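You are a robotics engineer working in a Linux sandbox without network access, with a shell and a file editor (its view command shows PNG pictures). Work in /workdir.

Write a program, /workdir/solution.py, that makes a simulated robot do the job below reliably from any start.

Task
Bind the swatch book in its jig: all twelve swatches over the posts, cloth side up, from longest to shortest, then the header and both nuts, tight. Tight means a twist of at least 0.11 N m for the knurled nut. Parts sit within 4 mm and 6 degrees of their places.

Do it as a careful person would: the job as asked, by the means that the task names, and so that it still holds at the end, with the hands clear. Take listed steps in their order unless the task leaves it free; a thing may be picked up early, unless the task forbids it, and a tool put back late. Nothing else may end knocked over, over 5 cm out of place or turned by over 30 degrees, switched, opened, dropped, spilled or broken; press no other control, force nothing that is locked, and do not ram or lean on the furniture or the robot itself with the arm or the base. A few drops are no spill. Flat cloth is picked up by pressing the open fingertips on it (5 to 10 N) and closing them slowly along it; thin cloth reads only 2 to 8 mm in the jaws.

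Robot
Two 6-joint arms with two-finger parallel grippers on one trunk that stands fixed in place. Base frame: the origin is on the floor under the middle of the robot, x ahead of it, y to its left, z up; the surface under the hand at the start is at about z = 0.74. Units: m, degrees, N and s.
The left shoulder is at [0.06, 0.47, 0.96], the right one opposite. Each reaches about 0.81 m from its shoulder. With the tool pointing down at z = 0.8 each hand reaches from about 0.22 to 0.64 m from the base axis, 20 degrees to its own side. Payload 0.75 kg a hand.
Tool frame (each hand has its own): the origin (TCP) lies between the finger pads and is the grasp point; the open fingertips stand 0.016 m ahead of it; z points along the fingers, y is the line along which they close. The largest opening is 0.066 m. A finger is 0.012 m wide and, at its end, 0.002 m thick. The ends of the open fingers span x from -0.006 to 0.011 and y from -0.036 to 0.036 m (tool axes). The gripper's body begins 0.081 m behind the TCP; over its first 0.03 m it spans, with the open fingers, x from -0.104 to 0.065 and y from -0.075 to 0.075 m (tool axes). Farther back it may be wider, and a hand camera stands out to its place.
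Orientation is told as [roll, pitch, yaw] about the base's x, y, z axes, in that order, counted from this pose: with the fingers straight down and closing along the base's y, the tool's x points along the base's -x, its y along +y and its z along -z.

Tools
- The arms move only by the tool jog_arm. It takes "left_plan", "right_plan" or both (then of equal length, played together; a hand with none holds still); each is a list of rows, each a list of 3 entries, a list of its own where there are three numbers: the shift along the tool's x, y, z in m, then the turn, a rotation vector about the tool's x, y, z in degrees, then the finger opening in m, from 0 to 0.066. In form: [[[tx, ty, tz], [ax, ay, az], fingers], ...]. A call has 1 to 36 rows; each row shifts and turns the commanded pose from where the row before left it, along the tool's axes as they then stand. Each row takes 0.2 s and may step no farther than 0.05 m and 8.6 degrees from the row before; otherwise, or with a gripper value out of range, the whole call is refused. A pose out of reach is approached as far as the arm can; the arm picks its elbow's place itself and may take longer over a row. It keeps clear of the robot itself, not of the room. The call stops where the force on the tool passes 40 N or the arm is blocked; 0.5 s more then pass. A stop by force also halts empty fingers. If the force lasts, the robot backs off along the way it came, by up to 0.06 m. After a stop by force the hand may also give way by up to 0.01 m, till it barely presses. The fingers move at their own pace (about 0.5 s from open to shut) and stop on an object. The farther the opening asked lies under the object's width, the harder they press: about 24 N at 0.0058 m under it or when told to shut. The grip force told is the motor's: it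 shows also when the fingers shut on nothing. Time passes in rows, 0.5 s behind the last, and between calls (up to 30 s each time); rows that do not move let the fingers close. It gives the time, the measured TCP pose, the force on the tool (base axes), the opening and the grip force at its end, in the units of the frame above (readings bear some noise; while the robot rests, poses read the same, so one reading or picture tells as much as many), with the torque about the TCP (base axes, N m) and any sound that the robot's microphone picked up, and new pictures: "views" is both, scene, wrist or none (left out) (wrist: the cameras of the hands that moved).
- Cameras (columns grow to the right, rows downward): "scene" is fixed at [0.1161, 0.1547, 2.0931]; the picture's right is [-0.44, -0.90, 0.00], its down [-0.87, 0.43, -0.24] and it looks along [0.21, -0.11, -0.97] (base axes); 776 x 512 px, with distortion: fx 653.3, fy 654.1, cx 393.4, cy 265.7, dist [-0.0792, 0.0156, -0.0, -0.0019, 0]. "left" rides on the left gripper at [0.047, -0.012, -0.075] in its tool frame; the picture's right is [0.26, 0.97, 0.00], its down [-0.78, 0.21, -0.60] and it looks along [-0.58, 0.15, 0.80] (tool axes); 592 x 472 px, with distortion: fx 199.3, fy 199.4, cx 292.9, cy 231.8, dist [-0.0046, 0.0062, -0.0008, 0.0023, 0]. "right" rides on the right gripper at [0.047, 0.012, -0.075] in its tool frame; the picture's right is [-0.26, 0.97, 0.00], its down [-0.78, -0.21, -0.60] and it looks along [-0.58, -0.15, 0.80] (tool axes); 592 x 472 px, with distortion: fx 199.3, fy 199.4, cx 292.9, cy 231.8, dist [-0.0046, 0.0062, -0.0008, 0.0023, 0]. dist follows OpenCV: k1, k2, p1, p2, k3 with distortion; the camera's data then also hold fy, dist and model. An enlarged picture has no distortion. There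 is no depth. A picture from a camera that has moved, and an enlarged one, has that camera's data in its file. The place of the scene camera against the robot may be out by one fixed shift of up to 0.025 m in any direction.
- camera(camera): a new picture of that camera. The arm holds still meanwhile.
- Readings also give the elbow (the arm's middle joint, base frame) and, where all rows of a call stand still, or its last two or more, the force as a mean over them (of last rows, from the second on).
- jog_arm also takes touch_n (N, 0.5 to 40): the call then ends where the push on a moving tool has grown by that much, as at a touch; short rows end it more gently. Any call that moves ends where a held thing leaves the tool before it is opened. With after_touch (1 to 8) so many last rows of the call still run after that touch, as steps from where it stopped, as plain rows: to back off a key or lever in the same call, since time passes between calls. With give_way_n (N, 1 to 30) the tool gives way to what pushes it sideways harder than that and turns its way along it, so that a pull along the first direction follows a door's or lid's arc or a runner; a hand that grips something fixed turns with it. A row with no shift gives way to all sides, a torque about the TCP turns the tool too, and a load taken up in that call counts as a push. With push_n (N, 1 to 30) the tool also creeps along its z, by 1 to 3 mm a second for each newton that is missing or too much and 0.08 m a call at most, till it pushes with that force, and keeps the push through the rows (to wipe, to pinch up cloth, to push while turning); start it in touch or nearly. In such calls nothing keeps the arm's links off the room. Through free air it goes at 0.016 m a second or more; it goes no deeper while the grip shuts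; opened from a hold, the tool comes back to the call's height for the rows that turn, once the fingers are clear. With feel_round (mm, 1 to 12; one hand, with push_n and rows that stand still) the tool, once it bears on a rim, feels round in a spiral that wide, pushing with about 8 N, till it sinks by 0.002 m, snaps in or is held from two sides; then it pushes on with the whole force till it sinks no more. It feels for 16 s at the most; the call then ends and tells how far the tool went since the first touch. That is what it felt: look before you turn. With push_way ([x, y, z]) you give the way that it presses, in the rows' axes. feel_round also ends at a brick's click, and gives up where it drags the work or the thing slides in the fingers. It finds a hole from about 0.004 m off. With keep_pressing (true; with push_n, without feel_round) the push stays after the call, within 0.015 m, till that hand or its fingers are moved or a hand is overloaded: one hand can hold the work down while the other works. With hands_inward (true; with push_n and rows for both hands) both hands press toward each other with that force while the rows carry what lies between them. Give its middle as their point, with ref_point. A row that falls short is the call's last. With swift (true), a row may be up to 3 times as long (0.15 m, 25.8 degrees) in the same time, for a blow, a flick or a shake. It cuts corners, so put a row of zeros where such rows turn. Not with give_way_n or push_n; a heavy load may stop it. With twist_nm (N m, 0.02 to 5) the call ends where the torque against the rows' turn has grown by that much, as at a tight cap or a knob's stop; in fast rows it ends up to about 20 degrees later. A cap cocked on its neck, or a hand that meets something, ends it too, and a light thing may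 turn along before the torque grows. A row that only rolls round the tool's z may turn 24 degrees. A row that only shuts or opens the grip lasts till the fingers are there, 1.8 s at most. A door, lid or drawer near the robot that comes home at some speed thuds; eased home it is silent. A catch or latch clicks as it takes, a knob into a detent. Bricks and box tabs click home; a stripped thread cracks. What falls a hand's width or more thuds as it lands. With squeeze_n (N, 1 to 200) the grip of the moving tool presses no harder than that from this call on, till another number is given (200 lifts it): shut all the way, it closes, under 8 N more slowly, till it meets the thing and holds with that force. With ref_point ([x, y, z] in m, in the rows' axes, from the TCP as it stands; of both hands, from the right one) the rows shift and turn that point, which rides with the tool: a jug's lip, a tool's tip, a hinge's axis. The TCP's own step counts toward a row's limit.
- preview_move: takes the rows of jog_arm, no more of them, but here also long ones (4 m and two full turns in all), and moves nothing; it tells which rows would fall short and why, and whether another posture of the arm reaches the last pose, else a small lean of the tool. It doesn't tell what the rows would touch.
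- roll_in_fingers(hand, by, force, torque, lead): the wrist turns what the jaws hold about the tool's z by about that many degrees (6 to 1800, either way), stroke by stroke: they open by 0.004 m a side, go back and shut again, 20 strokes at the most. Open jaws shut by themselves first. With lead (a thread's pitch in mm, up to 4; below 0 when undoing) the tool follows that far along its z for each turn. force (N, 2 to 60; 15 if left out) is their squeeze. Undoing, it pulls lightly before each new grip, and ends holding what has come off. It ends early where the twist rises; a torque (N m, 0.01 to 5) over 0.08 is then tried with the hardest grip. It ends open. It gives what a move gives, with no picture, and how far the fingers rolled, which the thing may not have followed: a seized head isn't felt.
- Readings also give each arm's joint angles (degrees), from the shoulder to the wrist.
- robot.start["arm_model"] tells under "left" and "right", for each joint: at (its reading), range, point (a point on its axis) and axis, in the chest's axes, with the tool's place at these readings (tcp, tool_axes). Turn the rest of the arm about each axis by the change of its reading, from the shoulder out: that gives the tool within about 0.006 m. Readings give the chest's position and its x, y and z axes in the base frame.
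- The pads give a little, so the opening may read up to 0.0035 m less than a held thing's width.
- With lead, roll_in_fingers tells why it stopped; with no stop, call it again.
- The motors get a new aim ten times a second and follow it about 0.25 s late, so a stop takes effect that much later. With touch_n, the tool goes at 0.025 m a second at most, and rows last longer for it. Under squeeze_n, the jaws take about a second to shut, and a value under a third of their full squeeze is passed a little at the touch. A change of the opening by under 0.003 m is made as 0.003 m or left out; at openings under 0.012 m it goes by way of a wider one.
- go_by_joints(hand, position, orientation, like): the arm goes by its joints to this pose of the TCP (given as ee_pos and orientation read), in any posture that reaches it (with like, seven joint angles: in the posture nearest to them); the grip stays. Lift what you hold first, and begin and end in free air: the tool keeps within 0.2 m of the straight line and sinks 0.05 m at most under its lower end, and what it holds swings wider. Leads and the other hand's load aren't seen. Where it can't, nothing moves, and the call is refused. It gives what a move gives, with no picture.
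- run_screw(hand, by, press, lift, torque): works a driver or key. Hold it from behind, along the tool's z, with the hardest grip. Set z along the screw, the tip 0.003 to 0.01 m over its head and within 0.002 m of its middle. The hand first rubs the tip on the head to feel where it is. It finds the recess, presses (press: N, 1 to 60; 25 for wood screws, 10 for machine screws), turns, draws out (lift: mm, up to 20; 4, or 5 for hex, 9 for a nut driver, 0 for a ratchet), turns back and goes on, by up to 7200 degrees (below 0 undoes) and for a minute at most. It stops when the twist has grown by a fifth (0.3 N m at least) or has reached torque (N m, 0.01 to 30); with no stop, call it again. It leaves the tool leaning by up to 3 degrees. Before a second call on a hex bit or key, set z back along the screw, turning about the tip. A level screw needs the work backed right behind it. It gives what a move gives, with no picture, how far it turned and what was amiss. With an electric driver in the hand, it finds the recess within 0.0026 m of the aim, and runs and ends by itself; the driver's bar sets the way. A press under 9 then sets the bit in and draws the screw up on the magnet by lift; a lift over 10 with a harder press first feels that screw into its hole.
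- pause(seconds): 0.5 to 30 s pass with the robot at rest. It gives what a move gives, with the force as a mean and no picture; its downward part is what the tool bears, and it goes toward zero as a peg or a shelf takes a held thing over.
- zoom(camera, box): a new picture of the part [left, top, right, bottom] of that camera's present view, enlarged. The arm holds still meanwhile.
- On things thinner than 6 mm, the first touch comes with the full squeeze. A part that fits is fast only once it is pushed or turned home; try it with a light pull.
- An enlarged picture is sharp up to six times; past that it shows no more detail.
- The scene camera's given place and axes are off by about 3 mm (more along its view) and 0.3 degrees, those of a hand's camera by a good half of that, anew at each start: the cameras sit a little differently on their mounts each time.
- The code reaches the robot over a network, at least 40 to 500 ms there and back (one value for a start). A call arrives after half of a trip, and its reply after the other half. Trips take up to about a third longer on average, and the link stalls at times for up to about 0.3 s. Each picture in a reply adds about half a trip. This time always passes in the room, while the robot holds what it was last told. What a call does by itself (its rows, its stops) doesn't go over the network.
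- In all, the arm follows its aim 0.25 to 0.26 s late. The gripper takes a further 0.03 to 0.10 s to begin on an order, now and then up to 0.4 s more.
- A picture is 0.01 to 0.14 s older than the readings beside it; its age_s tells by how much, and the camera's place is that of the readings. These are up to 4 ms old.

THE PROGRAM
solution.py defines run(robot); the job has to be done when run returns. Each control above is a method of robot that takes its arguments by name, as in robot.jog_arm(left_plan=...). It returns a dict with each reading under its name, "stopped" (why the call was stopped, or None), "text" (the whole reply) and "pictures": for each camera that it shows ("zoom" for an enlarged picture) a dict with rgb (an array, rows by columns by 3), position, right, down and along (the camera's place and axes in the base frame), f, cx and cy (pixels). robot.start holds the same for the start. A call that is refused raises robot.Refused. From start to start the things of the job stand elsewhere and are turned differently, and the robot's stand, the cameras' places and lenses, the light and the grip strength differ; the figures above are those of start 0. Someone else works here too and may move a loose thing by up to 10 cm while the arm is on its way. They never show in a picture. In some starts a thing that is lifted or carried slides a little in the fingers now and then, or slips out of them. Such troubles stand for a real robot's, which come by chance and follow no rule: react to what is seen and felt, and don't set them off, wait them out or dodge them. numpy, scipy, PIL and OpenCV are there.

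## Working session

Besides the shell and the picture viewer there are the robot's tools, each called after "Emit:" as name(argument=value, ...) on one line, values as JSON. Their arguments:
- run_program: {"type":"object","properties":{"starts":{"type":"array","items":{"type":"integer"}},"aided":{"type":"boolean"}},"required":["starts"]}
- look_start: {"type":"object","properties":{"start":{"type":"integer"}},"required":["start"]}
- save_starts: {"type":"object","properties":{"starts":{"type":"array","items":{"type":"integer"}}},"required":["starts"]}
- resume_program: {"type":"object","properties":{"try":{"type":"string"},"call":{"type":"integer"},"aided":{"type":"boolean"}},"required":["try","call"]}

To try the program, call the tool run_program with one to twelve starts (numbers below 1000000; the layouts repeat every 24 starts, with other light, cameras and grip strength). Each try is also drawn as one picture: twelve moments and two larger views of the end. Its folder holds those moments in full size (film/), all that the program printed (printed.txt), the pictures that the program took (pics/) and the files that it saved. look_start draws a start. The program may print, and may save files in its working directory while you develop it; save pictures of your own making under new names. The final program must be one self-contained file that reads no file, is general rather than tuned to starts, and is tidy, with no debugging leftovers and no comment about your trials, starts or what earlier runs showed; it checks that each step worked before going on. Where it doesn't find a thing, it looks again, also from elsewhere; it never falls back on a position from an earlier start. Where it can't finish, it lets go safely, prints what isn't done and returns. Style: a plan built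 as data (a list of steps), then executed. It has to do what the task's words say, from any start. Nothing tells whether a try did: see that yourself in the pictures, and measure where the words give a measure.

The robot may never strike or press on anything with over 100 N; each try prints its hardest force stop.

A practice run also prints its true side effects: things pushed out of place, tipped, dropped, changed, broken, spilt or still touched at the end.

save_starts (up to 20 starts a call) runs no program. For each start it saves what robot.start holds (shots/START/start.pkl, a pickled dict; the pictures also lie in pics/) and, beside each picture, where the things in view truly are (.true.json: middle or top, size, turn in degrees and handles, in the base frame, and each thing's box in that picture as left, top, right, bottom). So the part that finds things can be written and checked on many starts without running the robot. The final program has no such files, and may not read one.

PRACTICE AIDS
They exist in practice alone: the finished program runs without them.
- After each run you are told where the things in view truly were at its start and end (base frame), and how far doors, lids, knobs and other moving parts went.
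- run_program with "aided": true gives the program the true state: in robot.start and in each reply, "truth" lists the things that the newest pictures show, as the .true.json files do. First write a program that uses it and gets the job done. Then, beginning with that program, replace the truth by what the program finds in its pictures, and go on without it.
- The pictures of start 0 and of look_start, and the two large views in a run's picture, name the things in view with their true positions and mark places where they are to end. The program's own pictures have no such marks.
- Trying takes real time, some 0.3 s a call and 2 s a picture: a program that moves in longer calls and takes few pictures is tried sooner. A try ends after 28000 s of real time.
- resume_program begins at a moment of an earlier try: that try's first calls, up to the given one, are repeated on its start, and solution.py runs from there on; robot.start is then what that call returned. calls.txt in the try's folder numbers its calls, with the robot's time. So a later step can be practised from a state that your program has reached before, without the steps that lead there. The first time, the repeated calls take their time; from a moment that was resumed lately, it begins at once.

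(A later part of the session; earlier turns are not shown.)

```bash
cd /workdir; cat src/a_geometry.py src/b_view.py src/c_arm.py
```

```text
"""Binds the swatch book: twelve swatches over the posts, longest first, then header and nuts.

Lengths are in metres and angles in radians, except where the robot's interface asks for degrees.
A pose is a 4 x 4 matrix. A flat part's frame lies on its top face midway between its holes, with
x toward the holed end; a nut's frame lies on its top; a hand's frame lies between its fingertips.
"""
from dataclasses import dataclass, replace

import cv2
import numpy as np
from scipy import ndimage
from scipy.optimize import least_squares
from scipy.spatial.transform import Rotation

DEG = np.pi / 180
UP = np.array([0.0, 0.0, 1.0])
TABLE = 0.74
RIBS = 0.754

WIDTH = 0.058                 # of swatches and header
HEAD = 0.012                  # from the holes to the end of the part
HOLE_Y = 0.020
SWATCH_LENGTHS = [0.172 - 0.010 * i for i in range(12)]
SWATCH_THICK, SWATCH_HOLE = 0.005, 0.00365
HEADER_LENGTH, HEADER_THICK, HEADER_HOLE = 0.042, 0.010, 0.004
NUT_RADIUS, NUT_CROWN, NUT_FOOT, NUT_HEIGHT = 0.0083, 0.007, 0.0077, 0.016
BACK_TOP, BACK_LENGTH, BACK_WIDTH = 0.755, 0.188, 0.072
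POSTS_AHEAD = 0.076           # of the middle of the book's back
POST_TOP, POST_RADIUS, POST_CROWN, THREAD_LENGTH = 0.833, 0.003, 0.002, 0.010
TIP_ABOVE_HEADER, PITCH = 0.0096, 0.001
OPEN = 0.066


class Trouble(Exception):
    """A step did not work out."""


# ---------------------------------------------------------------- poses

inv = np.linalg.inv


def unit(v):
    v = np.asarray(v, float)
    return v / np.maximum(np.linalg.norm(v, axis=-1, keepdims=True), 1e-12)


def turn(rotvec):
    return cv2.Rodrigues(np.array(rotvec, float))[0]


def turn_of(R):
    return Rotation.from_matrix(R[:3, :3]).as_rotvec()


def frame(R=None, p=(0, 0, 0)):
    T = np.eye(4)
    T[:3, 3] = p
    if R is not None:
        T[:3, :3] = R
    return T


def shift(x=0.0, y=0.0, z=0.0):
    return frame(None, (x, y, z))


def level(x, y, z, yaw=0.0):
    return frame(turn((0, 0, yaw)), (x, y, z))


def apply(T, points):
    return np.asarray(points, float) @ T[:3, :3].T + T[:3, 3]


def nudge(T, d):
    return T @ frame(turn(d[3:6]), d[:3])


def gap(A, B):
    """Shift and turn from pose A to pose B, in A's axes."""
    D = inv(A) @ B
    return np.r_[D[:3, 3], turn_of(D)]


def heading(T):
    return np.arctan2(-T[..., 0, 1], T[..., 1, 1])


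def tilt(T):
    return np.arccos(np.clip(T[2, 2], -1, 1))


def levelled(T):
    return level(*T[:3, 3], heading(T))


def wrap(angle):
    return (angle + np.pi) % (2 * np.pi) - np.pi


DOWN = np.diag([-1.0, 1.0, -1.0])


def pointing(lean, yaw=0.0):
    """Hand turn: fingers down, then pointed forward by lean, then turned about the vertical."""
    return frame(turn((0, 0, yaw)) @ turn((0, -lean, 0)) @ DOWN)


# ---------------------------------------------------------------- pictures and model fitting

class View:
    """A picture with its camera."""

    def __init__(self, picture):
        self.img = picture["rgb"].astype(np.float32)
        self.height, self.width = self.img.shape[:2]
        self.focal = np.array([picture["f"], picture.get("fy", picture["f"])])
        self.centre = np.array([picture["cx"], picture["cy"]])
        self.dist = np.array(picture.get("dist", np.zeros(5)), float)
        axes = np.array([picture["right"], picture["down"], picture["along"]]).T
        self.T = frame(Rotation.from_matrix(axes).as_matrix(), picture["position"])
        self.covered = np.zeros((self.height, self.width), np.uint8)

    def pixels(self, local):
        depth = np.maximum(local[..., 2], 1e-3)
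        x, y = local[..., 0] / depth, local[..., 1] / depth
        k1, k2, p1, p2, k3 = self.dist
        r = np.minimum(x * x + y * y, 5)
        g = 1 + k1 * r + k2 * r * r + k3 * r ** 3
        bent = [x * g + 2 * p1 * x * y + p2 * (r + 2 * x * x), y * g + p1 * (r + 2 * y * y) + 2 * p2 * x * y]
        return np.stack(bent, -1) * self.focal + self.centre

    def project(self, points, T=np.eye(4)):
        return self.pixels(apply(inv(self.T) @ T, points))

    def scale(self, point):
        """Pixels to the metre at a point."""
        return self.focal[0] / max(apply(inv(self.T), point)[2], 1e-3)

    def shows(self, uv, margin=2):
        u, v = uv[..., 0], uv[..., 1]
        inside = (u > margin) & (u < self.width - 1 - margin) & (v > margin) & (v < self.height - 1 - margin)
        rows, cols = np.clip(v, 0, self.height - 1).astype(int), np.clip(u, 0, self.width - 1).astype(int)
        return inside & (self.covered[rows, cols] == 0)

    def sample(self, uv):
        grid = np.asarray(uv, np.float32).reshape(len(uv), -1, 2)
        values = cv2.remap(self.img, grid[..., 0], grid[..., 1], cv2.INTER_LINEAR, borderMode=cv2.BORDER_REPLICATE)
        return values.reshape(np.shape(uv)[:-1] + (3,))

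    def cover(self, points, T=np.eye(4), margin=0.0):
        """Marks the outline of a convex body as hiding what is behind it."""
        hull = cv2.convexHull(np.clip(self.project(points, T), -9000, 9000).round().astype(np.int32))
        cv2.fillConvexPoly(self.covered, hull, 1)
        if margin >= 1:
            cv2.polylines(self.covered, [hull], True, 1, int(2 * margin))

    def patch(self, T, xs, ys):
        """The picture on a grid in a pose's xy plane, where it is seen, and the grid's points."""
        grid = np.stack(list(np.meshgrid(xs, ys, indexing="ij")) + [np.zeros((len(xs), len(ys)))], -1)
        local = apply(inv(self.T) @ T, grid)
        uv = self.pixels(local)
        return self.sample(uv), self.shows(uv) & (local[..., 2] > 0.02), apply(T, grid)

    def colour(self, T, xs, ys):
        values, seen, _ = self.patch(T, xs, ys)
        return np.median(values[seen], axis=0) if seen.sum() >= 3 else None


def whiteness(rgb):
    return rgb.min(-1)


def darkness(rgb):
    return -rgb.mean(-1)


def any_colour(rgb):
    return rgb


def likeness(colour):
    return any_colour if colour is None else lambda rgb: -np.linalg.norm(rgb - colour, axis=-1) / np.sqrt(3)


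def line(a, b, outward, count):
    """Edge samples, one to a row: place, tangent, outward direction."""
    a, b = np.array(a, float), np.array(b, float)
    along = (np.arange(count)[:, None] + 0.5) / count
    return np.c_[a + along * (b - a), np.tile(unit(b - a), (count, 1)), np.tile(outward, (count, 1))]


def arc(centre, radius, count, outward=1, start=0.0, span=2 * np.pi):
    angle = start + (np.arange(count) + 0.5) * span / count
    ray = np.c_[np.cos(angle), np.sin(angle), np.zeros(count)]
    return np.c_[np.array(centre) + radius * ray, np.cross(UP, ray), outward * ray]


def project_edges(view, edges, local):
    """Place, tangent and outward normal of each edge sample in the picture."""
    uv = view.pixels(apply(local, edges[:, :3]))
    along = unit(view.pixels(apply(local, edges[:, :3] + 1e-4 * edges[:, 3:6])) - uv)
    normal = np.c_[-along[:, 1], along[:, 0]]
    outward = view.pixels(apply(local, edges[:, :3] + 1e-4 * edges[:, 6:9])) - uv
    return uv, along, normal * np.where((outward * normal).sum(1) < 0, -1, 1)[:, None]


def find_edges(view, edges, local, reach, channel):
    """Looks across each edge sample for a fall of the channel (for any step, if it has colours)."""
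    uv, along, normal = project_edges(view, edges, local)
    steps = np.arange(-reach - 2, reach + 2.01, 0.5)
    across = uv[:, None] + steps[None, :, None] * normal[:, None]
    profile = channel(sum(view.sample(across + k * along[:, None]) for k in (-1.5, 0, 1.5)) / 3)
    fall = profile[:, :-2] - profile[:, 2:]
    fall = (fall[:, :-2] + 2 * fall[:, 1:-1] + fall[:, 2:]) / 4
    if fall.ndim == 3:
        fall = np.linalg.norm(fall, axis=2) / np.sqrt(3)
    steps = steps[2:-2]
    peak = np.argmax((fall * np.exp(-0.5 * (steps / reach) ** 2))[:, 1:-1], axis=1) + 1
    a, b, c = (fall[np.arange(len(peak)), peak + k] for k in (-1, 0, 1))
    offset = steps[peak] + 0.5 * np.clip(0.5 * (a - c) / np.minimum(a - 2 * b + c, -1e-6), -1, 1)
    found = uv + offset[:, None] * normal
    seen = view.shows(uv) & view.shows(found)
    return found, normal, seen, np.clip((b - 1.5) / 5, 0, 1)


def align(view, groups, start, reach):
    """The pose, moved across the line of sight to where its edges best meet those of the picture."""
    local = inv(view.T) @ start
    shrink = min(1 / (0.0005 * view.scale(start[:3, 3])), 1.0)
    small = cv2.resize(view.img, None, fx=shrink, fy=shrink, interpolation=cv2.INTER_AREA)
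    half = int(reach * view.scale(start[:3, 3]) * shrink) + 1
    offsets = np.mgrid[-half:half + 1, -half:half + 1][::-1]
    score = -0.15 * (offsets ** 2).sum(0) / half ** 2
    for edges, channel, _ in groups(start)[:2]:
        values = np.float32(channel(small)).reshape(small.shape[:2] + (-1,))
        slopes = np.stack([ndimage.gaussian_filter(values, (1, 1, 0), order=order) for order in ((0, 1, 0), (1, 0, 0))], -1)
        slopes = np.pad(slopes, [(half, half)] * 2 + [(0, 0)] * 2)
        uv, normals = project_edges(view, edges, local)[::2]
        for (u, v), normal in zip(((uv + 0.5) * shrink).astype(int)[view.shows(uv)], normals[view.shows(uv)]):
            fall = -slopes[v:v + 2 * half + 1, u:u + 2 * half + 1] @ normal
            fall = fall[..., 0] if fall.shape[2] == 1 else np.linalg.norm(fall, axis=2) / np.sqrt(3)
            score += cv2.dilate(np.tanh(fall / 3), np.ones((3, 3))) / len(edges)
    score = cv2.GaussianBlur(score, (0, 0), 1)
    best = offsets.reshape(2, -1)[:, np.argmax(score)] / shrink
    return view.T @ shift(*(best / view.focal * local[2, 3])) @ local


@dataclass
class Fit:
    T: np.ndarray
    seen: np.ndarray          # for each group of edges, the share that the picture shows
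    support: np.ndarray       # and the share of those that lie on an edge of the picture
    weight: np.ndarray        # inverse covariance of the pose, in its own axes


def fit_pose(view, groups, start, doubt, search, prior=None):
    """Moves a model till its edges lie on those of the picture.

    groups(pose) lists (edges, channel, roughness); doubt is that of the prior pose along and about
    its axes; search is how far from the start the edges are looked for. As blur moves an edge
    toward its dark side, each group may also swell or shrink a little.
    """
    to_camera = inv(view.T)
    local = to_camera @ start
    anchor = local if prior is None else to_camera @ prior
    scale = view.scale(start[:3, 3])
    member = np.vstack([np.tile(row, (len(e), 1)) for row, (e, _, _) in zip(np.eye(len(groups(start))), groups(start))])
    swell = np.zeros(member.shape[1])
    firmness = 1 / np.r_[doubt, swell + 0.4] ** 2
    for reach in np.geomspace(max(search * scale, 3.0), max(2.0, 0.0005 * scale), 5):
        sets = groups(view.T @ local)
        points = np.vstack([e[:, :3] for e, _, _ in sets])
        parts = [find_edges(view, e, local, reach, channel) for e, channel, _ in sets]
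        found, normal, seen, clear = (np.concatenate(column) for column in zip(*parts))
        noise = member @ [np.hypot(0.4, rough * scale) for _, _, rough in sets]

        def misses(pose):
            return ((view.pixels(apply(pose, points)) - found) * normal).sum(1) + member @ swell
        slope = np.c_[np.array([(misses(nudge(local, 1e-5 * d)) - misses(local)) / 1e-5 for d in np.eye(6)]).T, member]
        for _ in range(4):
            miss = misses(local)
            trust = seen * clear / (1 + (miss / np.hypot(reach / 4, noise)) ** 2) ** 2 / noise ** 2
            weight = slope.T @ (trust[:, None] * slope) + np.diag(firmness)
            step = -np.linalg.solve(weight, slope.T @ (trust * miss) + firmness * np.r_[gap(anchor, local), swell])
            local, swell = nudge(local, step[:6]), swell + step[6:]
    good = seen & (clear > 0.3) & (abs(misses(local)) < 2 * noise + 0.3)
    weight = weight[:6, :6] - weight[:6, 6:] @ np.linalg.solve(weight[6:, 6:], weight[6:, :6]) - np.diag(firmness[:6])
    return Fit(view.T @ local, seen @ member / member.sum(0), good @ member / np.maximum(seen @ member, 1), weight)


# ---------------------------------------------------------------- an arm

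JOINTS = [0, 1, 3, 4, 5, 6]
FINGERTIPS = shift(0.0025, 0, 0.016)          # in the frame of the robot's TCP
TIP_HALF = 0.0049
STRAIGHT, STRETCH = 0.606, 0.594              # from shoulder to wrist: the most there is, and the most in use
CALIBRATION_DOUBT = np.r_[np.array([0.7, 1, 1, 3, 3, 3]) * DEG,      # joint offsets
                          [0.02, 0.02, 0.01], [0.4 * DEG] * 3,       # base
                          [0.001, 0.001, 0.002], [0.2 * DEG] * 3,    # hand
                          [1.5 * DEG] * 5]                           # sag for each metre of lever
MOUNT_DOUBT = [0.002] * 3 + [0.25 * DEG] * 3
# A joint sticks till its command is this far ahead, going the negative or the positive way.
LEAD = np.array([[-0.12, -0.3, -0.9, -0.25, -0.35, -0.2], [0.12, -0.3, 0.0, 0.2, 0.25, 0.1]]) * DEG
LEAD_DOUBT = np.array([0.08, 0.35, 0.25, 0.12, 0.15, 0.1]) * DEG
LIFT_LEAD = 3.6 * DEG                         # more for the shoulder going up, for each metre of lever
JITTER = np.array([0.0008] * 3 + [0.12 * DEG] * 3)                   # with which a command is carried out


def finger_edges(opening):
    edges = []
    for side in (-1, 1):
        near, far = np.array([TIP_HALF, side * opening / 2, 0]), np.array([-TIP_HALF, side * opening / 2, 0])
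        inner, outer = np.array([-0.38, side * 0.11, -1]), np.array([0.19, side * 0.47, -1])
        back = near + (0, side * 0.00247, 0)
        edges += [line(near + 0.15 * (far - near), near + 0.85 * (far - near), (0, -side, 0), 10),
                  line(far + 0.002 * inner, far + 0.02 * inner, (0, -side, 0), 12),
                  line(back + 0.002 * outer, back + 0.02 * outer, (1, 0, 0), 12)]
    return np.vstack(edges)


def finger_corners(opening, side):
    y = opening / 2
    corners = [(TIP_HALF, y, 0), (-TIP_HALF, y, 0), (TIP_HALF, y + 0.0025, 0),
               (-0.028, y + 0.0066, -0.06), (0.0163, y + 0.031, -0.06), (0.027, y + 0.0066, -0.06)]
    return np.array(corners) * (1, side, 1)


class Arm:
    """One arm: where its fingertips truly are, and how to get them somewhere in spite of friction."""

    def __init__(self, robot, name):
        self.robot, self.name = robot, name
        self.side = 1 if name == "left" else -1
        model, chest = robot.start["arm_model"][name], np.array(robot.start["chest position"])
        self.zero = np.array(model["at"])[JOINTS] * DEG
        self.limits = np.array(model["range"])[JOINTS] * DEG
        self.points = np.array(model["point"])[JOINTS] + chest
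        self.axes = unit(np.array(model["axis"])[JOINTS])
        self.home = frame(Rotation.from_matrix(np.array(model["tool_axes"]).T).as_matrix(), model["tcp"] + chest)
        self.wrist = apply(inv(self.home @ FINGERTIPS), self.points[4])
        self.errors = np.zeros(len(CALIBRATION_DOUBT))
        self.lens = View(robot.start["pictures"][name])
        self.told_mount = inv(self.home @ FINGERTIPS) @ self.lens.T
        self.mount = self.told_mount
        self.opening = OPEN
        self.held = self.load = None          # the part in the fingers, and its pose in the hand's frame
        self.read(robot.start)
        self.command = self.tcp
        self.way = np.zeros(6)
        self.lead, self.lead_doubt = LEAD.ravel().copy(), np.diag(np.tile(LEAD_DOUBT, 2) ** 2)

    # ---- kinematics

    def chain(self, q):
        """The TCP as the motors would tell it, and its Jacobian."""
        R, p, axes, points = np.eye(3), np.zeros(3), [], []
        for axis, point, angle in zip(self.axes, self.points, q - self.zero):
            axes.append(R @ axis)
            points.append(R @ point + p)
            R = R @ turn(axis * angle)
            p = points[-1] - R @ point
        T = frame(R, p) @ self.home
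        return T, np.c_[np.cross(axes, T[:3, 3] - points), axes].T

    def hand(self, q, errors=None):
        """The true pose of the fingertips at these joint readings."""
        e = self.errors if errors is None else errors
        lever = self.chain(q)[1][2]
        sag = [0, e[18] * lever[1] + e[19] * lever[2], e[20] * lever[2], e[21] * lever[3], e[22] * lever[4], 0]
        base = nudge(shift(*self.points[1]), e[6:12]) @ shift(*-self.points[1])
        return nudge(base @ self.chain(q + e[:6] + sag)[0] @ FINGERTIPS, e[12:18])

    def joints_for_tcp(self, T, q):
        for _ in range(30):
            here, J = self.chain(q)
            miss = np.r_[T[:3, 3] - here[:3, 3], turn_of(T @ inv(here))]
            if abs(miss).max() < 2e-6:
                return q
            step = np.linalg.solve(J.T @ J + 1e-7 * np.eye(6), J.T @ miss)
            q = q + step * min(1.0, 0.3 / abs(step).max())
        raise Trouble("a pose is out of reach")

    def joints_for(self, T, q):
        for _ in range(3):
            q = self.joints_for_tcp(T @ inv(self.hand(q)) @ self.chain(q)[0], q)
        return q

    def outstretch(self, T):
        """The line from the shoulder to the wrist for a pose of the hand."""
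        return T[..., :3, :3] @ self.wrist + T[..., :3, 3] - self.points[1] - self.errors[6:9]

    def slopes(self, T):
        """How steeply the upper arm rises, and how far the wrist is bent, for a pose of the hand."""
        span = self.outstretch(T)
        length = np.linalg.norm(span, axis=-1)
        rise, fold = np.arcsin(span[..., 2] / length), np.arccos(np.minimum(length / STRAIGHT, 1))
        forearm = unit(span * (1, 1, 0)) * np.cos(rise - fold)[..., None] + UP * np.sin(rise - fold)[..., None]
        bend = np.arccos(np.clip((forearm * T[..., :3, 2]).sum(-1), -1, 1))
        return rise + fold, np.where(T[..., 2, 2] < forearm[..., 2] + 0.3 * bend, bend, 0)

    @property
    def lowest_slope(self):
        return self.slopes(self.hand(np.array([35 * DEG, self.limits[1, 1], 40 * DEG, 0, 25 * DEG, 0])))[0]

    def azimuth(self, T):
        """The direction from the shoulder to a place."""
        return np.arctan2(T[..., 1, 3] - self.points[1, 1], T[..., 0, 3] - self.points[1, 0])

    def allowed(self, q):
        margin = np.array([3, 0, 22, 3, 3, 4]) * DEG
        return bool(np.all((q > self.limits[:, 0] + margin) & (q < self.limits[:, 1] - margin)) and q[4] > 8 * DEG)

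    def posture(self, T):
        """Joint readings that put the hand there, elbow up; None if there are none."""
        span = self.outstretch(T)
        if np.linalg.norm(span) > STRETCH or np.hypot(*span[:2]) < 0.15:
            return None
        azimuth = np.arctan2(span[1], span[0])
        q = np.array([-self.side * azimuth, 20 * DEG, 90 * DEG, 0, 60 * DEG, -self.side * wrap(azimuth - heading(T))])
        try:
            q = self.joints_for(T, q)
        except Trouble:
            return None
        q[5] = wrap(q[5])
        return q if self.allowed(q) else None

    def pulled_in(self, T, spare=0.002):
        """The pose, drawn toward the shoulder as far as the reach demands."""
        span = self.outstretch(T)
        excess = np.hypot(*span[:2]) - np.sqrt((STRETCH - spare) ** 2 - span[2] ** 2)
        return shift(*(-max(excess, 0) * unit(span[:2]))) @ T

    # ---- readings

    def read(self, reply):
        self.reply = reply
        R = Rotation.from_euler("xyz", reply[self.name + "_orientation"], degrees=True).as_matrix() @ DOWN
        self.tcp = frame(R, reply[self.name + "_ee_pos"])
        self.width = reply[self.name + "_gripper_width"]
        q = np.array(reply[self.name + "_joint angles"])[JOINTS] * DEG
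        here, J = self.chain(q)
        weigh = np.diag([1e4] * 3 + [1e3] * 3) ** 2
        miss = np.r_[self.tcp[:3, 3] - here[:3, 3], turn_of(self.tcp @ inv(here))]
        self.q = q + np.linalg.solve(J.T @ weigh @ J + 1e6 * np.eye(6), J.T @ weigh @ miss)

    @property
    def pose(self):
        return self.hand(self.q) @ inv(self.chain(self.q)[0]) @ self.tcp

    def look(self, points=None, T=np.eye(4)):
        """A picture from the hand's camera; enlarged around the points, if any are given."""
        if points is None:
            view = View(self.robot.camera(camera=self.name)["pictures"][self.name])
        else:
            self.lens.T = self.pose @ self.mount
            view = enlarged(self.robot, self.name, self.lens, apply(T, points))
        told = view.T @ inv(self.told_mount) @ inv(FINGERTIPS)
        view.hand = self.hand(self.q) @ inv(self.chain(self.q)[0]) @ told
        view.T = view.hand @ self.mount
        for side in (-1, 1):
            view.cover(finger_corners(self.width, side), view.hand, margin=2 + view.focal[0] / 200)
        return view

    # ---- motion

    def swing_to(self, T):
        """A free move by the joints, which also makes the commanded pose known."""
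        q = self.posture(T)
        if q is None:
            raise Trouble("a pose is out of reach")
        goal = self.chain(q + self.lead_at(q, np.zeros(6))[0])[0]
        angles = Rotation.from_matrix(goal[:3, :3] @ DOWN).as_euler("xyz", degrees=True)
        self.read(self.robot.go_by_joints(hand=self.name, position=goal[:3, 3].tolist(), orientation=angles.tolist(),
                                          like=np.insert(q / DEG, 2, 0).tolist()))
        self.command, self.way = goal, np.zeros(6)

    def leg(self, A, B, q, step):
        """Joint readings, a row apart, that take the hand from A to B with the wrist on a straight line."""
        start, end = apply(A, self.wrist), apply(B, self.wrist)
        yaw = wrap(heading(B) - heading(A))
        for spin in (yaw, yaw - np.sign(yaw) * 2 * np.pi):
            rest = turn_of(inv(A) @ level(0, 0, 0, -spin) @ B)
            count = int(np.ceil(max(np.linalg.norm(B[:3, 3] - A[:3, 3]) / step, np.linalg.norm(end - start) / step,
                                    np.hypot(spin, np.linalg.norm(rest)) / min(8 * DEG, step * 6), 1)))
            path = [q]
            for t in np.arange(1, count + 1) / count:
                R = turn((0, 0, t * spin)) @ A[:3, :3] @ turn(t * rest)
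                path.append(self.joints_for(frame(R, start + t * (end - start) - R @ self.wrist), path[-1]))
            if all(self.allowed(p) for p in path[-1:]) and max(abs(p[5]) for p in path) < self.limits[5, 1]:
                return path[1:]
        raise Trouble("the joints do not allow a move")

    def move(self, *poses, step=0.03, free=True, **options):
        """Takes the hand through the poses; free says that nothing should hold it back."""
        path, last = [], self.pose
        for T in poses:
            path += self.leg(last, T, path[-1] if path else self.q, step)
            last = T
        self.follow(path, free, **options)

    def lead_at(self, q, way):
        """How far the command has to be ahead of the joints, and how that rests on what was learnt."""
        share = np.c_[np.diag(1 - way), np.diag(1 + way)] / 2
        lead = share @ self.lead
        lead[1] += share[1, 1] * LIFT_LEAD * self.chain(q)[1][2, 1]
        return lead, share

    def follow(self, path, free=True, **options):
        """Plays joint readings as rows, each led by the lag that friction and sag will cause."""
        stuck_at, before, way, aims = self.q, self.q, np.zeros(6), []
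        for q in path:
            moving = abs(q - stuck_at) > 0.04 * DEG
            way, stuck_at = np.where(moving, np.sign(q - stuck_at), way), np.where(moving, q, stuck_at)
            aims.append(np.minimum(q + self.lead_at(q, way)[0], self.limits[:, 1] - 0.2 * DEG))
        self.play([self.chain(q)[0] for q in aims], **options)
        self.way = np.where(way == 0, self.way, way)
        if free:
            self.learn(aims[-1] - self.q, way, self.q - before, len(path) > 1)

    def learn(self, lag, way, travel, surely_moved):
        """Updates the leads from the joints that slid, or that should have and did not."""
        drift = np.tile(LEAD_DOUBT, 2) * (0.12 + 0.6 * abs(travel[1:5]).max())
        self.lead_doubt += np.diag(drift ** 2)
        expected, share = self.lead_at(self.q, way)
        surprise = lag - expected
        telling = (way != 0) & (surely_moved | (way * travel > 0.05 * DEG) | (way * surprise > 0))
        spread = inv(self.chain(self.q)[1]) * JITTER
        noise = (spread @ spread.T + np.diag(LEAD_DOUBT / 4) ** 2)[np.ix_(telling, telling)]
        share = share[telling]
        gain = self.lead_doubt @ share.T @ inv(share @ self.lead_doubt @ share.T + noise)
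        self.lead += gain @ surprise[telling]
        self.lead_doubt -= gain @ share @ self.lead_doubt

    def play(self, commands, **options):
        rows = []
        for T in commands:
            d = gap(self.command, T)
            count = int(max(np.linalg.norm(d[:3]) / 0.048, np.linalg.norm(d[3:]) / (8.4 * DEG))) + 1
            for k in range(count):
                d = gap(self.command, T) / (count - k)
                rows.append([d[:3].tolist(), (d[3:] / DEG).tolist(), self.opening])
                self.command = nudge(self.command, d)
        for first in range(0, len(rows), 36):
            self.read(self.robot.jog_arm(**{self.name + "_plan": rows[first:first + 36]}, **options))
            if self.reply["stopped"] or "out of reach" in self.reply["text"]:
                self.command = self.tcp
                raise Trouble("the arm was stopped: %s" % (self.reply["stopped"] or "out of reach"))

    def grip(self, opening, **options):
        self.opening = opening
        self.play([self.command], **options)

    def creep(self, T, point=(0, 0, 0), free=True, stir=0.0):
        """A short move that brings a point riding with the hand to where it is at this pose, and stirs it there.

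        The hand rather leans a little than turn back a stiff joint, which would land less exactly.
        """
        weigh = 1 / np.array([0.0002, 0.0002, 0.0005, 1.0 * DEG, 1.0 * DEG, 0.2 * DEG])
        ease = np.array([5, 1, 1, 5, 5, 5]) * DEG
        for _ in range(3):
            q = self.q
            for _ in range(2):
                here, (tcp, J) = self.hand(q) @ inv(self.hand(self.q)) @ self.pose, self.chain(q + self.errors[:6])
                J[:3] += np.cross(J[3:].T, apply(inv(here @ inv(FINGERTIPS)), apply(here, point)) @ tcp[:3, :3].T).T
                miss = np.r_[apply(T, point) - apply(here, point), turn_of(T @ inv(here))]
                q = q + np.linalg.lstsq(np.r_[weigh[:, None] * J, np.diag(1 / ease)], np.r_[weigh * miss, (self.q - q) / ease], rcond=None)[0]
            slight = ((q - self.q) * self.way < 0) & (abs(q - self.q) < np.array([0, 0.2, 0.5, 0, 0, 0]) * DEG)
            ease = np.where(slight, 1e-6, ease)
        count = int(np.linalg.norm(apply(T, point) - apply(self.pose, point)) / 0.005) + 1
        path = [self.q + (q - self.q) * (k + 1) / count for k in range(count)]
        if stir:
            sway = np.linalg.pinv(J[:2] * (1, 0, 0, 0, 1, 0))
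            path += [q + sway @ (np.cos(k * 0.8), np.sin(k * 0.8)) * stir * np.sin(np.pi * k / 24) for k in range(1, 25)]
        self.follow(path, free)

    def miss(self, T, point=(0, 0, 0)):
        return apply(self.pose, point) - apply(T, point)

    def settle(self, T, point=(0, 0, 0), across=0.001, height=0.002, tries=5):
        """Creeps till the point is at its place; tells whether it got there."""
        for attempt in range(tries + 1):
            miss = self.miss(T, point)
            askew = abs(turn_of(self.pose @ inv(T))[2]) * HOLE_Y
            note("   settle", attempt, mm(miss), mm(askew))
            if np.hypot(*miss[:2]) + askew < across and abs(miss[2]) < height:
                return True
            if attempt < tries:
                self.creep(T, point)
        return False


def enlarged(robot, camera, whole, points):
    """An enlarged picture of the part of a camera's view that holds the points."""
    uv = whole.project(points)
    size = np.array([whole.width, whole.height], float)
    low, high = np.clip(uv.min(0), 0, size), np.clip(uv.max(0), 0, size)
    half = size / 2 * np.clip(((high - low) / size).max(), 1 / 6, 0.98)
    middle = np.clip((low + high) / 2, half, size - half)
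    box = [int(v) for v in np.r_[middle - half, middle + half]]
    return View(robot.zoom(camera=camera, box=box)["pictures"]["zoom"])
```

```bash
cd /workdir; cat src/d_parts.py src/e_survey.py
```

```text
# ---------------------------------------------------------------- the parts and how they look

@dataclass(eq=False)
class Part:
    kind: str                 # "swatch", "header" or "nut"
    name: str
    length: float
    thick: float
    post: float = 0.0         # a nut's place across the book
    T: np.ndarray = None      # where it was last seen, None if that is not known
    placed: bool = False

    def corners(self, grow=0.0):
        if self.kind == "nut":
            outline = arc((0, 0, 0), NUT_RADIUS + grow, 12)[:, :2]
        else:
            outline = [(x, y) for x in (HEAD + grow, HEAD - self.length - grow) for y in (-WIDTH / 2 - grow, WIDTH / 2 + grow)]
        return np.array([(x, y, z) for x, y in outline for z in (0, -self.thick)])

    def middle(self):
        return np.array([0 if self.kind == "nut" else HEAD - self.length / 2, 0, 0])


def box_outline(eye, front, back, half, drop, sides="fblr", spacing=0.003):
    """Edges of a flat box; those that face the eye are taken lower by drop."""
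    edges = []
    for name, a, b, outward in (("f", (front, -half), (front, half), (1, 0, 0)), ("b", (back, -half), (back, half), (-1, 0, 0)),
                                ("l", (back, half), (front, half), (0, 1, 0)), ("r", (back, -half), (front, -half), (0, -1, 0))):
        if name in sides:
            a, b = np.r_[a, 0], np.r_[b, 0]
            lower, inset = UP * drop * (np.dot(eye - a, outward) > 0), 0.002 * unit(b - a)
            count = int(np.clip(np.linalg.norm(b - a) / spacing, 6, 30))
            edges.append(line(a + inset - lower, b - inset - lower, outward, count))
    return np.vstack(edges)


def hole_rims(radius):
    return np.vstack([arc((0, y, 0), radius, 12, outward=-1) for y in (-HOLE_Y, HOLE_Y)])


def eye_in(view, T):
    return apply(inv(T), view.T[:3, 3])


def cloth_colour(view, T):
    return view.colour(T, np.linspace(-0.044, -0.018, 9), np.linspace(-0.022, 0.022, 15))


def swatch_edges(view, part, T):
    cloth, tail = likeness(cloth_colour(view, T)), HEAD - part.length

    def groups(pose):
        eye = eye_in(view, pose)
        return [(hole_rims(SWATCH_HOLE), whiteness, 0.0001),
                (box_outline(eye, HEAD, -HEAD, WIDTH / 2, 0, "flr"), whiteness, 0.0001),
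                (box_outline(eye, -HEAD, tail, WIDTH / 2, 0, "lr"), cloth, 0.0003),
                (box_outline(eye, -HEAD, tail, WIDTH / 2, 0, "b"), cloth, 0.001)]
    return groups


def header_edges(view, part, T):
    like = likeness(view.colour(T, np.linspace(-0.008, 0.009, 7), np.linspace(-0.013, 0.013, 9)))

    def groups(pose):
        return [(hole_rims(HEADER_HOLE), like, 0.0001),
                (box_outline(eye_in(view, pose), HEAD, HEAD - part.length, WIDTH / 2, 0), like, 0.0001)]
    return groups


def cylinder_sides(eye, centre, radius, top, bottom, count):
    """The two lines along which an upright cylinder turns away from the eye."""
    to_eye = eye[:2] - centre
    middle, half = np.arctan2(to_eye[1], to_eye[0]), np.arccos(min(radius / np.linalg.norm(to_eye), 1))
    rays = [np.array([np.cos(middle + s * half), np.sin(middle + s * half), 0]) for s in (-1, 1)]
    return np.vstack([line(np.r_[centre, top] + radius * r, np.r_[centre, bottom] + radius * r, r, count) for r in rays]), middle, half


def nut_edges(view, part, T):
    def groups(pose):
        eye = eye_in(view, pose)
        sides, middle, half = cylinder_sides(eye, np.zeros(2), NUT_RADIUS, -0.003, -NUT_HEIGHT + 0.003, 7)
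        crown = NUT_RADIUS if eye[2] > 0.5 else NUT_CROWN
        foot = arc((0, 0, -NUT_HEIGHT), NUT_FOOT, 14, start=middle - 0.6 * half, span=1.2 * half)
        return [(arc((0, 0, 0), crown, 24), any_colour, 0.0001), (np.vstack([sides, foot]), any_colour, 0.0002)]
    return groups


def tip_edges(view):
    def groups(pose):
        sides, middle, _ = cylinder_sides(eye_in(view, pose), np.zeros(2), POST_RADIUS - 0.0001, -0.0015, -0.008, 10)
        return [(arc((0, 0, 0), POST_CROWN, 10, start=middle + np.pi - 1.3, span=2.6), any_colour, 0.00005), (sides, any_colour, 0.0001),
                (arc((0, 0, 0), POST_CROWN, 8, start=middle - 1.3, span=2.6), any_colour, 0.0001)]
    return groups


def edges_of(view, part, T):
    return {"swatch": swatch_edges, "header": header_edges, "nut": nut_edges}[part.kind](view, part, T)


def fit_part(view, part, start, doubt, search, prior=None):
    return fit_pose(view, edges_of(view, part, start), start, doubt, search, prior)


def locate(view, part, expected, doubt, reach):
    """Fits a part that may be as far as reach from where it is expected."""
    start = align(view, edges_of(view, part, expected), expected, reach)
    return fit_part(view, part, start, doubt, 0.0015, expected)


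def convincing(fit, least=0.6):
    """Whether the first two groups of edges, which tell what the thing is, were both found."""
    return bool(np.all(fit.seen[:2] > 0.35) and np.all(fit.support[:2] > least))


def fit_tip(view, header, y):
    """The tip of the post that stands out of this hole of the header."""
    middle = levelled(header) @ shift(0, y, TIP_ABOVE_HEADER)
    away = unit((middle[:3, 3] - view.T[:3, 3]) * (1, 1, 0))
    fits = [fit_pose(view, tip_edges(view), shift(*(along * away + aside * np.cross(UP, away))) @ middle,
                     [0.001, 0.001, 0.0002, 1e-4, 1e-4, 1e-4], 0.0005, middle)
            for along in (-0.001, 0, 0.001) for aside in (-0.0005, 0.0005)]
    best = max(fits, key=lambda fit: fit.support @ fit.seen)
    note("  tip", mm(gap(middle, best.T)[:3]), best.seen.round(2), best.support.round(2))
    return best.T if convincing(best) and np.linalg.norm(gap(middle, best.T)[:2]) < 0.002 else middle


def sight_post(view, tip, reach):
    """How far to the left and up a post appears from this tip, found by its thread; None if it does not show."""
    grain, eye = 0.0001, eye_in(view, tip)
    upright = tip @ frame(turn((0, 90 * DEG, 0)))
    downs, lefts = np.arange(-0.002, 0.025, grain), np.arange(-0.006 - reach, 0.006 + reach, grain)
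    values, seen, _ = view.patch(upright, downs, lefts)
    grey = values.mean(2)

    def along_post(img, top, bottom):
        rows = (downs > top) & (downs < bottom)
        return (img * seen)[rows].sum(0) / np.maximum(seen[rows].sum(0), 20)

    def beside(profile, offset):
        return [ndimage.shift(profile, side * offset / grain, order=1) for side in (-1, 1)]
    ripple = ndimage.uniform_filter1d(grey, 10, axis=1)
    ripple = abs(ndimage.gaussian_filter1d(ripple, 1.5, axis=0) - ndimage.uniform_filter1d(ripple, 10, axis=0))
    ripple = ndimage.uniform_filter1d(along_post(np.tanh(ripple / 4), 0.004, 0.01), 45)
    edge = np.linalg.norm(ndimage.gaussian_filter(values, (8, 1.2, 0), order=(0, 1, 0)), axis=2)
    edge = along_post(np.tanh(edge / 6), 0.003, 0.025)
    radius = POST_RADIUS * np.hypot(*eye[:2]) / abs(eye[0]) - 0.00005
    score = np.sqrt(np.prod(beside(edge, radius), axis=0)) + ripple - np.mean(beside(ripple, 0.0052), axis=0)
    column = np.argmax(score * (abs(lefts) < reach))
    middle = abs(lefts - lefts[column]) < 0.0018
    level_of = ndimage.uniform_filter1d(grey[:, middle].mean(1), 20)
    fall = (np.roll(level_of, 10) - np.roll(level_of, -10)) * ndimage.minimum_filter1d(seen[:, middle].all(1), 30)
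    expected = THREAD_LENGTH + POST_RADIUS * eye[2] / np.hypot(*eye[:2])
    row = np.argmax(fall * (abs(downs - expected) < reach))
    note("   post score %.2f fall %.0f" % (score[column], fall[row]))
    return None if score[column] < 0.45 or fall[row] < 6 else (lefts[column], expected - downs[row])


def fit_posts(view, posts, reach=0.004):
    """The pose of the posts' tips near the given one; None unless both show."""
    rows, sighted = list(np.diag(1 / np.array([0.002, 0.003, 0.001]))), [0, 0, 0]
    for y in (-HOLE_Y, HOLE_Y):
        tip = posts @ shift(y=y)
        found, eye = sight_post(view, tip, reach), eye_in(view, tip) + THREAD_LENGTH * UP
        if found is None:
            return None
        rows += [np.array([-eye[1] / eye[0], 1, 0]) / 0.0001, np.array([-eye[2] / eye[0], 0, 1]) / 0.0003]
        sighted += [found[0] / 0.0001, found[1] / 0.0003]
    offset, strain = np.linalg.lstsq(np.array(rows), sighted, rcond=None)[:2]
    return posts @ shift(*offset) if strain[0] < 40 else None


# ---------------------------------------------------------------- searching a level plane in a picture

CELL = 0.001


def span(middle, half):
    return np.arange(middle - half, middle + half, CELL)


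def peaks(score, least, apart, most=400):
    score = np.float32(score)
    found = np.argwhere((score == cv2.dilate(score, np.ones((2 * apart + 1,) * 2))) & (score > least))
    return found[np.argsort(-score[tuple(found.T)])][:most]


def find_heads(view, z, xs, ys):
    """Poses of white heads with two holes; which way each points is left open."""
    values, seen, points = view.patch(shift(z=z), xs, ys)
    white = cv2.GaussianBlur(whiteness(values), (0, 0), 0.8)
    ring = np.min([np.roll(white, (round(6.2 * np.cos(a)), round(6.2 * np.sin(a))), (0, 1)) for a in np.arange(8) * np.pi / 4], axis=0)
    holes = peaks(cv2.GaussianBlur((ring - white) / (ring + 20) * seen * (ring > 70), (0, 0), 0.8), 0.08, 3)
    places, levels = points[tuple(holes.T)], ring[tuple(holes.T)]
    heads = []
    for i, j in np.argwhere(np.triu(abs(np.linalg.norm(places[:, None] - places, axis=2) - 2 * HOLE_Y) < 0.006)):
        across = places[i] - places[j]
        T = level(*(places[i] + places[j]) / 2, np.arctan2(-across[0], across[1]))
        between, shown, _ = view.patch(T, np.linspace(-0.008, 0.008, 9), np.linspace(-0.012, 0.012, 13))
        if shown.mean() > 0.6 and np.percentile(whiteness(between[shown]), 3) > 0.8 * min(levels[i], levels[j]):
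            red, _, blue = np.median(between[shown], axis=0)
            if blue < 1.2 * red:
                heads.append(T)
    return heads


def cloth_length(view, T):
    """The length of a swatch with this head: as far as the first step in colour behind it."""
    xs = -np.arange(0.02, 0.19, CELL / 2)
    values = view.patch(T, xs, np.linspace(-0.025, 0.025, 26))[0]
    values = ndimage.uniform_filter(values, (2, 5, 1))
    step = np.median(np.linalg.norm(values[6:] - values[:-6], axis=2), axis=1)
    first = np.argmax(step > 14 + 2 * np.median(step[:40]))
    return HEAD - xs[3 + first + np.argmax(step[first:first + 6])]


def find_swatches(view, z, xs, ys, depth_doubt):
    """Pose and length of each swatch that lies cloth side up, the clearest first."""
    fits, found = [], []
    for head in find_heads(view, z, xs, ys):
        ways = [fit_part(view, Part("swatch", "", max(cloth_length(view, T), SWATCH_LENGTHS[-1]), SWATCH_THICK), T,
                         [0.03, 0.03, depth_doubt, 0.003, 0.003, 0.1], 0.002) for T in (head, head @ level(0, 0, 0, np.pi))]
        fits.append(max(ways, key=lambda fit: fit.support[2] + 0.3 * fit.support[3]))
    for fit in sorted(fits, key=lambda fit: -fit.support.sum()):
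        length = cloth_length(view, fit.T)
        new = all(np.linalg.norm(gap(fit.T, T)[:2]) > 0.02 for T, _ in found)
        if new and convincing(fit, 0.7) and fit.support[2] > 0.4 and length > 0.05:
            found.append((fit.T, length))
    return found


def best_rectangle(score, points, length, width, yaws):
    """The pose (of its middle) of the rectangle that stands out most from a band around it."""
    reach = int(np.hypot(length, width) / 2 / CELL) + 8
    x, y = np.mgrid[-reach:reach + 1, -reach:reach + 1] * CELL
    best = (-np.inf, None)
    for yaw in yaws:
        out = np.maximum(abs(x * np.cos(yaw) + y * np.sin(yaw)) - length / 2, abs(y * np.cos(yaw) - x * np.sin(yaw)) - width / 2)
        inside, band = out < 0, (out > 0) & (out < 0.006)
        match = cv2.filter2D(np.float32(score), -1, np.float32(inside / inside.sum() - band / band.sum()), borderType=cv2.BORDER_CONSTANT)
        at = np.unravel_index(np.argmax(match), match.shape)
        if match[at] > best[0]:
            best = (match[at], level(*points[at], yaw))
    return best


def navy(ratio):
    """How much a colour, given as its ratio to the table's, is that of the book's covers."""
    red, green, blue = np.moveaxis(ratio, -1, 0)
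    tint = (blue - red) / (blue + red + 0.05)
    return np.clip((tint - 0.08) / 0.1, 0, 1) * (tint < 0.5) * (green > 0.25) * (green < 1.2) * (green < 0.9 * blue) * (green > red)


def find_header(view, part, table, z, xs, ys, depth_doubt):
    values, seen, points = view.patch(shift(z=z), xs, ys)
    match, T = best_rectangle(navy(values / table) * seen, points, part.length, WIDTH, np.arange(0, 180, 7.5) * DEG)
    if match < 0.35:
        return None

    def lettering(pose):
        return np.percentile(view.patch(pose, span(-0.018, 0.006), span(0, 0.013))[0][..., 0], 90)
    T = max((T @ level(0, 0, 0, yaw) @ shift(*-part.middle()) for yaw in (0, np.pi)), key=lettering)
    fit = fit_part(view, part, T, [0.03, 0.03, depth_doubt, 0.003, 0.003, 0.1], 0.003)
    return fit.T if convincing(fit, 0.5) else None


def find_nuts(view, table, z, xs, ys, depth_doubt, most):
    values, seen, points = view.patch(shift(z=z), xs, ys)
    red, green, blue = np.moveaxis(values / table, -1, 0)
    brass = np.maximum(np.clip(((green - blue) / (green + blue + 0.05) - 0.12) / 0.15, 0, 1) * (red > 0.7 * green) * (green > 0.7),
                       np.clip((green - 1.55) / 0.2, 0, 1)) * seen
    radius = np.hypot(*np.mgrid[-15:16, -15:16]) * CELL
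    top, ring = radius < NUT_RADIUS - CELL, (radius > NUT_RADIUS + CELL) & (radius < 0.015)
    score = cv2.filter2D(np.float32(brass), -1, np.float32(top / top.sum() - ring / ring.sum()))
    nuts, nut = [], Part("nut", "", 2 * NUT_RADIUS, NUT_HEIGHT)
    for at in peaks(score, 0.45, 8, most + 6):
        fit = fit_part(view, nut, level(*points[tuple(at)]), [0.03, 0.03, depth_doubt, 1e-4, 1e-4, 1e-4], 0.002)
        if fit.support[0] > 0.7:
            nuts.append(fit.T)
    return nuts[:most]


# ---------------------------------------------------------------- the table, seen from above

XS, YS = np.arange(0.12, 0.9, CELL), np.arange(-0.48, 0.64, CELL)
CARD_SLOPE = 2.0


def overhead_view(robot):
    """One sharp picture of the work area, as the scene camera would take it looking straight down."""
    whole, plane = View(robot.camera(camera="scene")["pictures"]["scene"]), shift(z=RIBS)
    base, seen, _ = whole.patch(plane, XS, YS)
    total = np.float32(seen[..., None]) * 1e-3
    img = base * total
    for x in (0.32, 0.62):
        for y in (-0.27, 0.07, 0.41):
            corners = [(x + i * 0.19, y + j * 0.21, TABLE) for i in (-1, 1) for j in (-1, 1)]
            tile, shown, _ = enlarged(robot, "scene", whole, np.array(corners)).patch(plane, XS, YS)
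            both = np.float32(shown & seen)[..., None]
            exposure = (cv2.blur(base * both, (61, 61)) + 0.1) / (cv2.blur(tile * both, (61, 61)) + 0.1)
            share = cv2.distanceTransform(np.uint8(shown), cv2.DIST_L1, 3)[..., None]
            img, total = img + tile * exposure * share, total + share
    x, y, z = whole.T[:3, 3]
    return View(dict(rgb=img / (total + 1e-9), f=(z - RIBS) / CELL, cx=(y - YS[0]) / CELL, cy=(x - XS[0]) / CELL,
                     position=(x, y, z), right=(0, 1, 0), down=(1, 0, 0), along=-UP))


def like_table(ratio, slack=1.0):
    red, green, blue = np.moveaxis(np.log(ratio + 0.01), -1, 0)
    return (abs(red - green) < 0.09 * slack) & (abs(blue - green) < 0.13 * slack) & (green > -0.6) & (green < 0.35)


def table_colour(view):
    colours = view.patch(shift(z=TABLE), span(0.52, 0.25)[::4], span(0.07, 0.42)[::4])[0].reshape(-1, 3)
    colour = np.median(colours, axis=0)
    for slack in (2, 1):
        colour = np.median(colours[like_table(colours / colour, slack)], axis=0)
    return colour


def find_card(view, table):
    """The outline of the leaning instruction card and the two ends of its foot; None if there is none."""
    values, _, points = view.patch(shift(z=TABLE), XS, YS)
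    pale = cv2.morphologyEx(np.uint8((values / table)[..., 2] > 1.55), cv2.MORPH_CLOSE, np.ones((4, 4)))
    labels, _ = ndimage.label(pale)
    areas = np.bincount(labels.ravel())[1:] * CELL ** 2
    if areas.max(initial=0) < 0.012:
        return None
    hull = cv2.convexHull(np.float32(points[labels == 1 + np.argmax(areas)][:, :2]))
    hull = cv2.approxPolyDP(hull, 0.004, True)[:, 0].astype(float)
    ends = max(zip(hull, np.roll(hull, 1, axis=0)), key=lambda e: abs(e[0][1] - e[1][1]) - 2 * (e[0][0] + e[1][0]))
    return np.c_[hull, np.full(len(hull), TABLE)], sorted(ends, key=lambda p: p[1])


def find_posts(view, table):
    """The pose of the posts' tips, from the back of the book in its jig."""
    values, seen, points = view.patch(shift(z=BACK_TOP), XS, YS)
    match, T = best_rectangle(navy(values / table) * seen, points, BACK_LENGTH, BACK_WIDTH, np.arange(-15, 16, 3) * DEG)
    if match < 0.6:
        return None
    like = likeness(view.colour(T, span(0, 0.05), span(0, 0.02)))
    fit = fit_pose(view, lambda pose: [(box_outline(UP, BACK_LENGTH / 2, -BACK_LENGTH / 2, BACK_WIDTH / 2, 0), like, 0.0003)],
                   T, [0.01, 0.01, 1e-4, 1e-4, 1e-4, 0.05], 0.003)
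    return fit.T @ shift(POSTS_AHEAD, 0, POST_TOP - BACK_TOP)


def jig_bodies(grow=0.0):
    """Base plate, rim and posts, in the frame of the posts' tips."""
    boxes = [np.array([(i * (x + grow) - POSTS_AHEAD, j * (y + grow), z - POST_TOP) for i in (-1, 1) for j in (-1, 1) for z in (TABLE, top)])
             for x, y, top in ((0.112, 0.054, 0.748), (0.107, 0.049, RIBS))]
    return boxes + [post_corners(y, grow) for y in (-HOLE_Y, HOLE_Y)]


def post_corners(y, grow=0.0):
    return np.vstack([arc((0, y, z), POST_RADIUS + grow, 8)[:, :3] for z in (grow, BACK_TOP - POST_TOP)])


class Table:
    """What lies where, and how high things stand."""

    def __init__(self, robot):
        self.robot = robot
        self.swatches = [Part("swatch", "swatch %d" % (i + 1), length, SWATCH_THICK) for i, length in enumerate(SWATCH_LENGTHS)]
        self.header = Part("header", "the header", HEADER_LENGTH, HEADER_THICK)
        self.nuts = [Part("nut", "the %s nut" % name, 2 * NUT_RADIUS, NUT_HEIGHT, post) for name, post in (("left", HOLE_Y), ("right", -HOLE_Y))]
        self.parts = self.swatches + [self.header] + self.nuts
        self.posts = self.card = self.top = self.fixed = None
        self.slots = []           # the middles of the places where swatches lay on ribs
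        self.lift = None          # what has to be added to the told height of the scene camera

    def swatch_of(self, length):
        return min(self.swatches, key=lambda part: abs(part.length - length))

    def survey(self):
        """Finds the loose parts anew; the arms have to be out of the way."""
        view = overhead_view(self.robot)
        colour = table_colour(view)
        if self.lift is None:
            lengths = [length for _, length in find_swatches(view, RIBS + SWATCH_THICK, XS, YS, 1e-4)]
            if len(lengths) < 4:
                raise Trouble("the swatches are not to be seen")
            true = sum(self.swatch_of(length).length for length in lengths)
            self.lift = (true / sum(lengths) - 1) * (view.T[2, 3] - RIBS)
        view.T[2, 3] += self.lift
        self.card = find_card(view, colour)
        if self.card:
            view.cover(self.card[0])
        for part in self.parts:
            part.T = part.T if part.placed else None
        for T, length in find_swatches(view, RIBS + SWATCH_THICK, XS, YS, 1e-4):
            part = self.swatch_of(length)
            if part.T is None:
                part.T = T
                view.cover(part.corners(0.002), T)
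        if self.posts is None:
            self.posts = find_posts(view, colour)
        if self.posts is None:
            raise Trouble("the jig is not to be seen")
        for body in jig_bodies(0.002):
            view.cover(body, self.posts)
        if not self.header.placed:
            self.header.T = find_header(view, self.header, colour, TABLE + HEADER_THICK, XS, YS, 1e-4)
        loose = [nut for nut in self.nuts if not nut.placed]
        for nut, T in zip(loose, find_nuts(view, colour, TABLE + NUT_HEIGHT, XS, YS, 1e-4, len(loose))):
            nut.T = T
        self.map_heights(view, colour)
        return view

    def map_heights(self, view, colour):
        view.covered[:] = 0
        pictured = view.patch(shift(z=TABLE), XS, YS)[1]
        for part in self.parts:
            if part.T is not None and part.T[2, 3] - part.thick < TABLE + 0.004:
                view.cover(part.corners(0.003), part.T)
        for body in jig_bodies(0.003):
            view.cover(body, self.posts)
        values, seen, _ = view.patch(shift(z=TABLE), XS, YS)
        bare = like_table(cv2.GaussianBlur(values, (0, 0), 0.8) / colour) | (pictured & ~seen)
        labels, _ = ndimage.label(cv2.medianBlur(np.uint8(bare), 5))
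        bare = labels == 1 + np.argmax(np.bincount(labels.ravel())[1:])
        self.top = cv2.fillConvexPoly(np.zeros(bare.shape, np.uint8), cv2.convexHull(cv2.findNonZero(np.uint8(bare))), 1)
        self.top = cv2.erode(self.top, np.ones((7, 7)))
        self.fixed = np.float32(np.where(bare | (self.top == 0), TABLE, RIBS))
        for body in jig_bodies()[:2]:
            raise_to(self.fixed, apply(self.posts, body))
        if self.card:
            right, left = self.card[1]
            along = unit(left - right)
            x, y = np.meshgrid(XS - right[0], YS - right[1], indexing="ij")
            sideways, behind = x * along[0] + y * along[1], x * along[1] - y * along[0]
            beside = (sideways < -0.01) | (sideways > np.linalg.norm(left - right) + 0.01)
            self.fixed = np.maximum(self.fixed, np.float32(np.where(beside | (behind < 0), TABLE, RIBS + CARD_SLOPE * behind)))

    def seat(self, part):
        """The pose in which a part is to end."""
        before = self.parts[:self.parts.index(part)]
        z = BACK_TOP + sum(other.thick for other in before if other.kind != "nut") + part.thick
        return self.posts @ shift(0, part.post, z - POST_TOP)

    def heights(self, part, in_its_turn=False, without=None):
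        """The heights of all but this part: now, or when the parts before it will be in their seats."""
        heights = self.fixed.copy()
        for index, other in enumerate(self.parts):
            T = self.seat(other) if in_its_turn and index < self.parts.index(part) else other.T
            if T is not None and other not in (part, without):
                raise_to(heights, apply(T, other.corners()))
        return heights


def cells(points):
    return (np.clip(((points[..., 0] - XS[0]) / CELL).round().astype(int), 0, len(XS) - 1),
            np.clip(((points[..., 1] - YS[0]) / CELL).round().astype(int), 0, len(YS) - 1))


def raise_to(heights, corners):
    """Enters a convex body in a height map."""
    inside = cv2.fillConvexPoly(np.zeros(heights.shape, np.uint8), cv2.convexHull(np.int32(cells(corners)[::-1]).T.copy()), 1) > 0
    heights[inside] = np.maximum(heights[inside], corners[:, 2].max())
```

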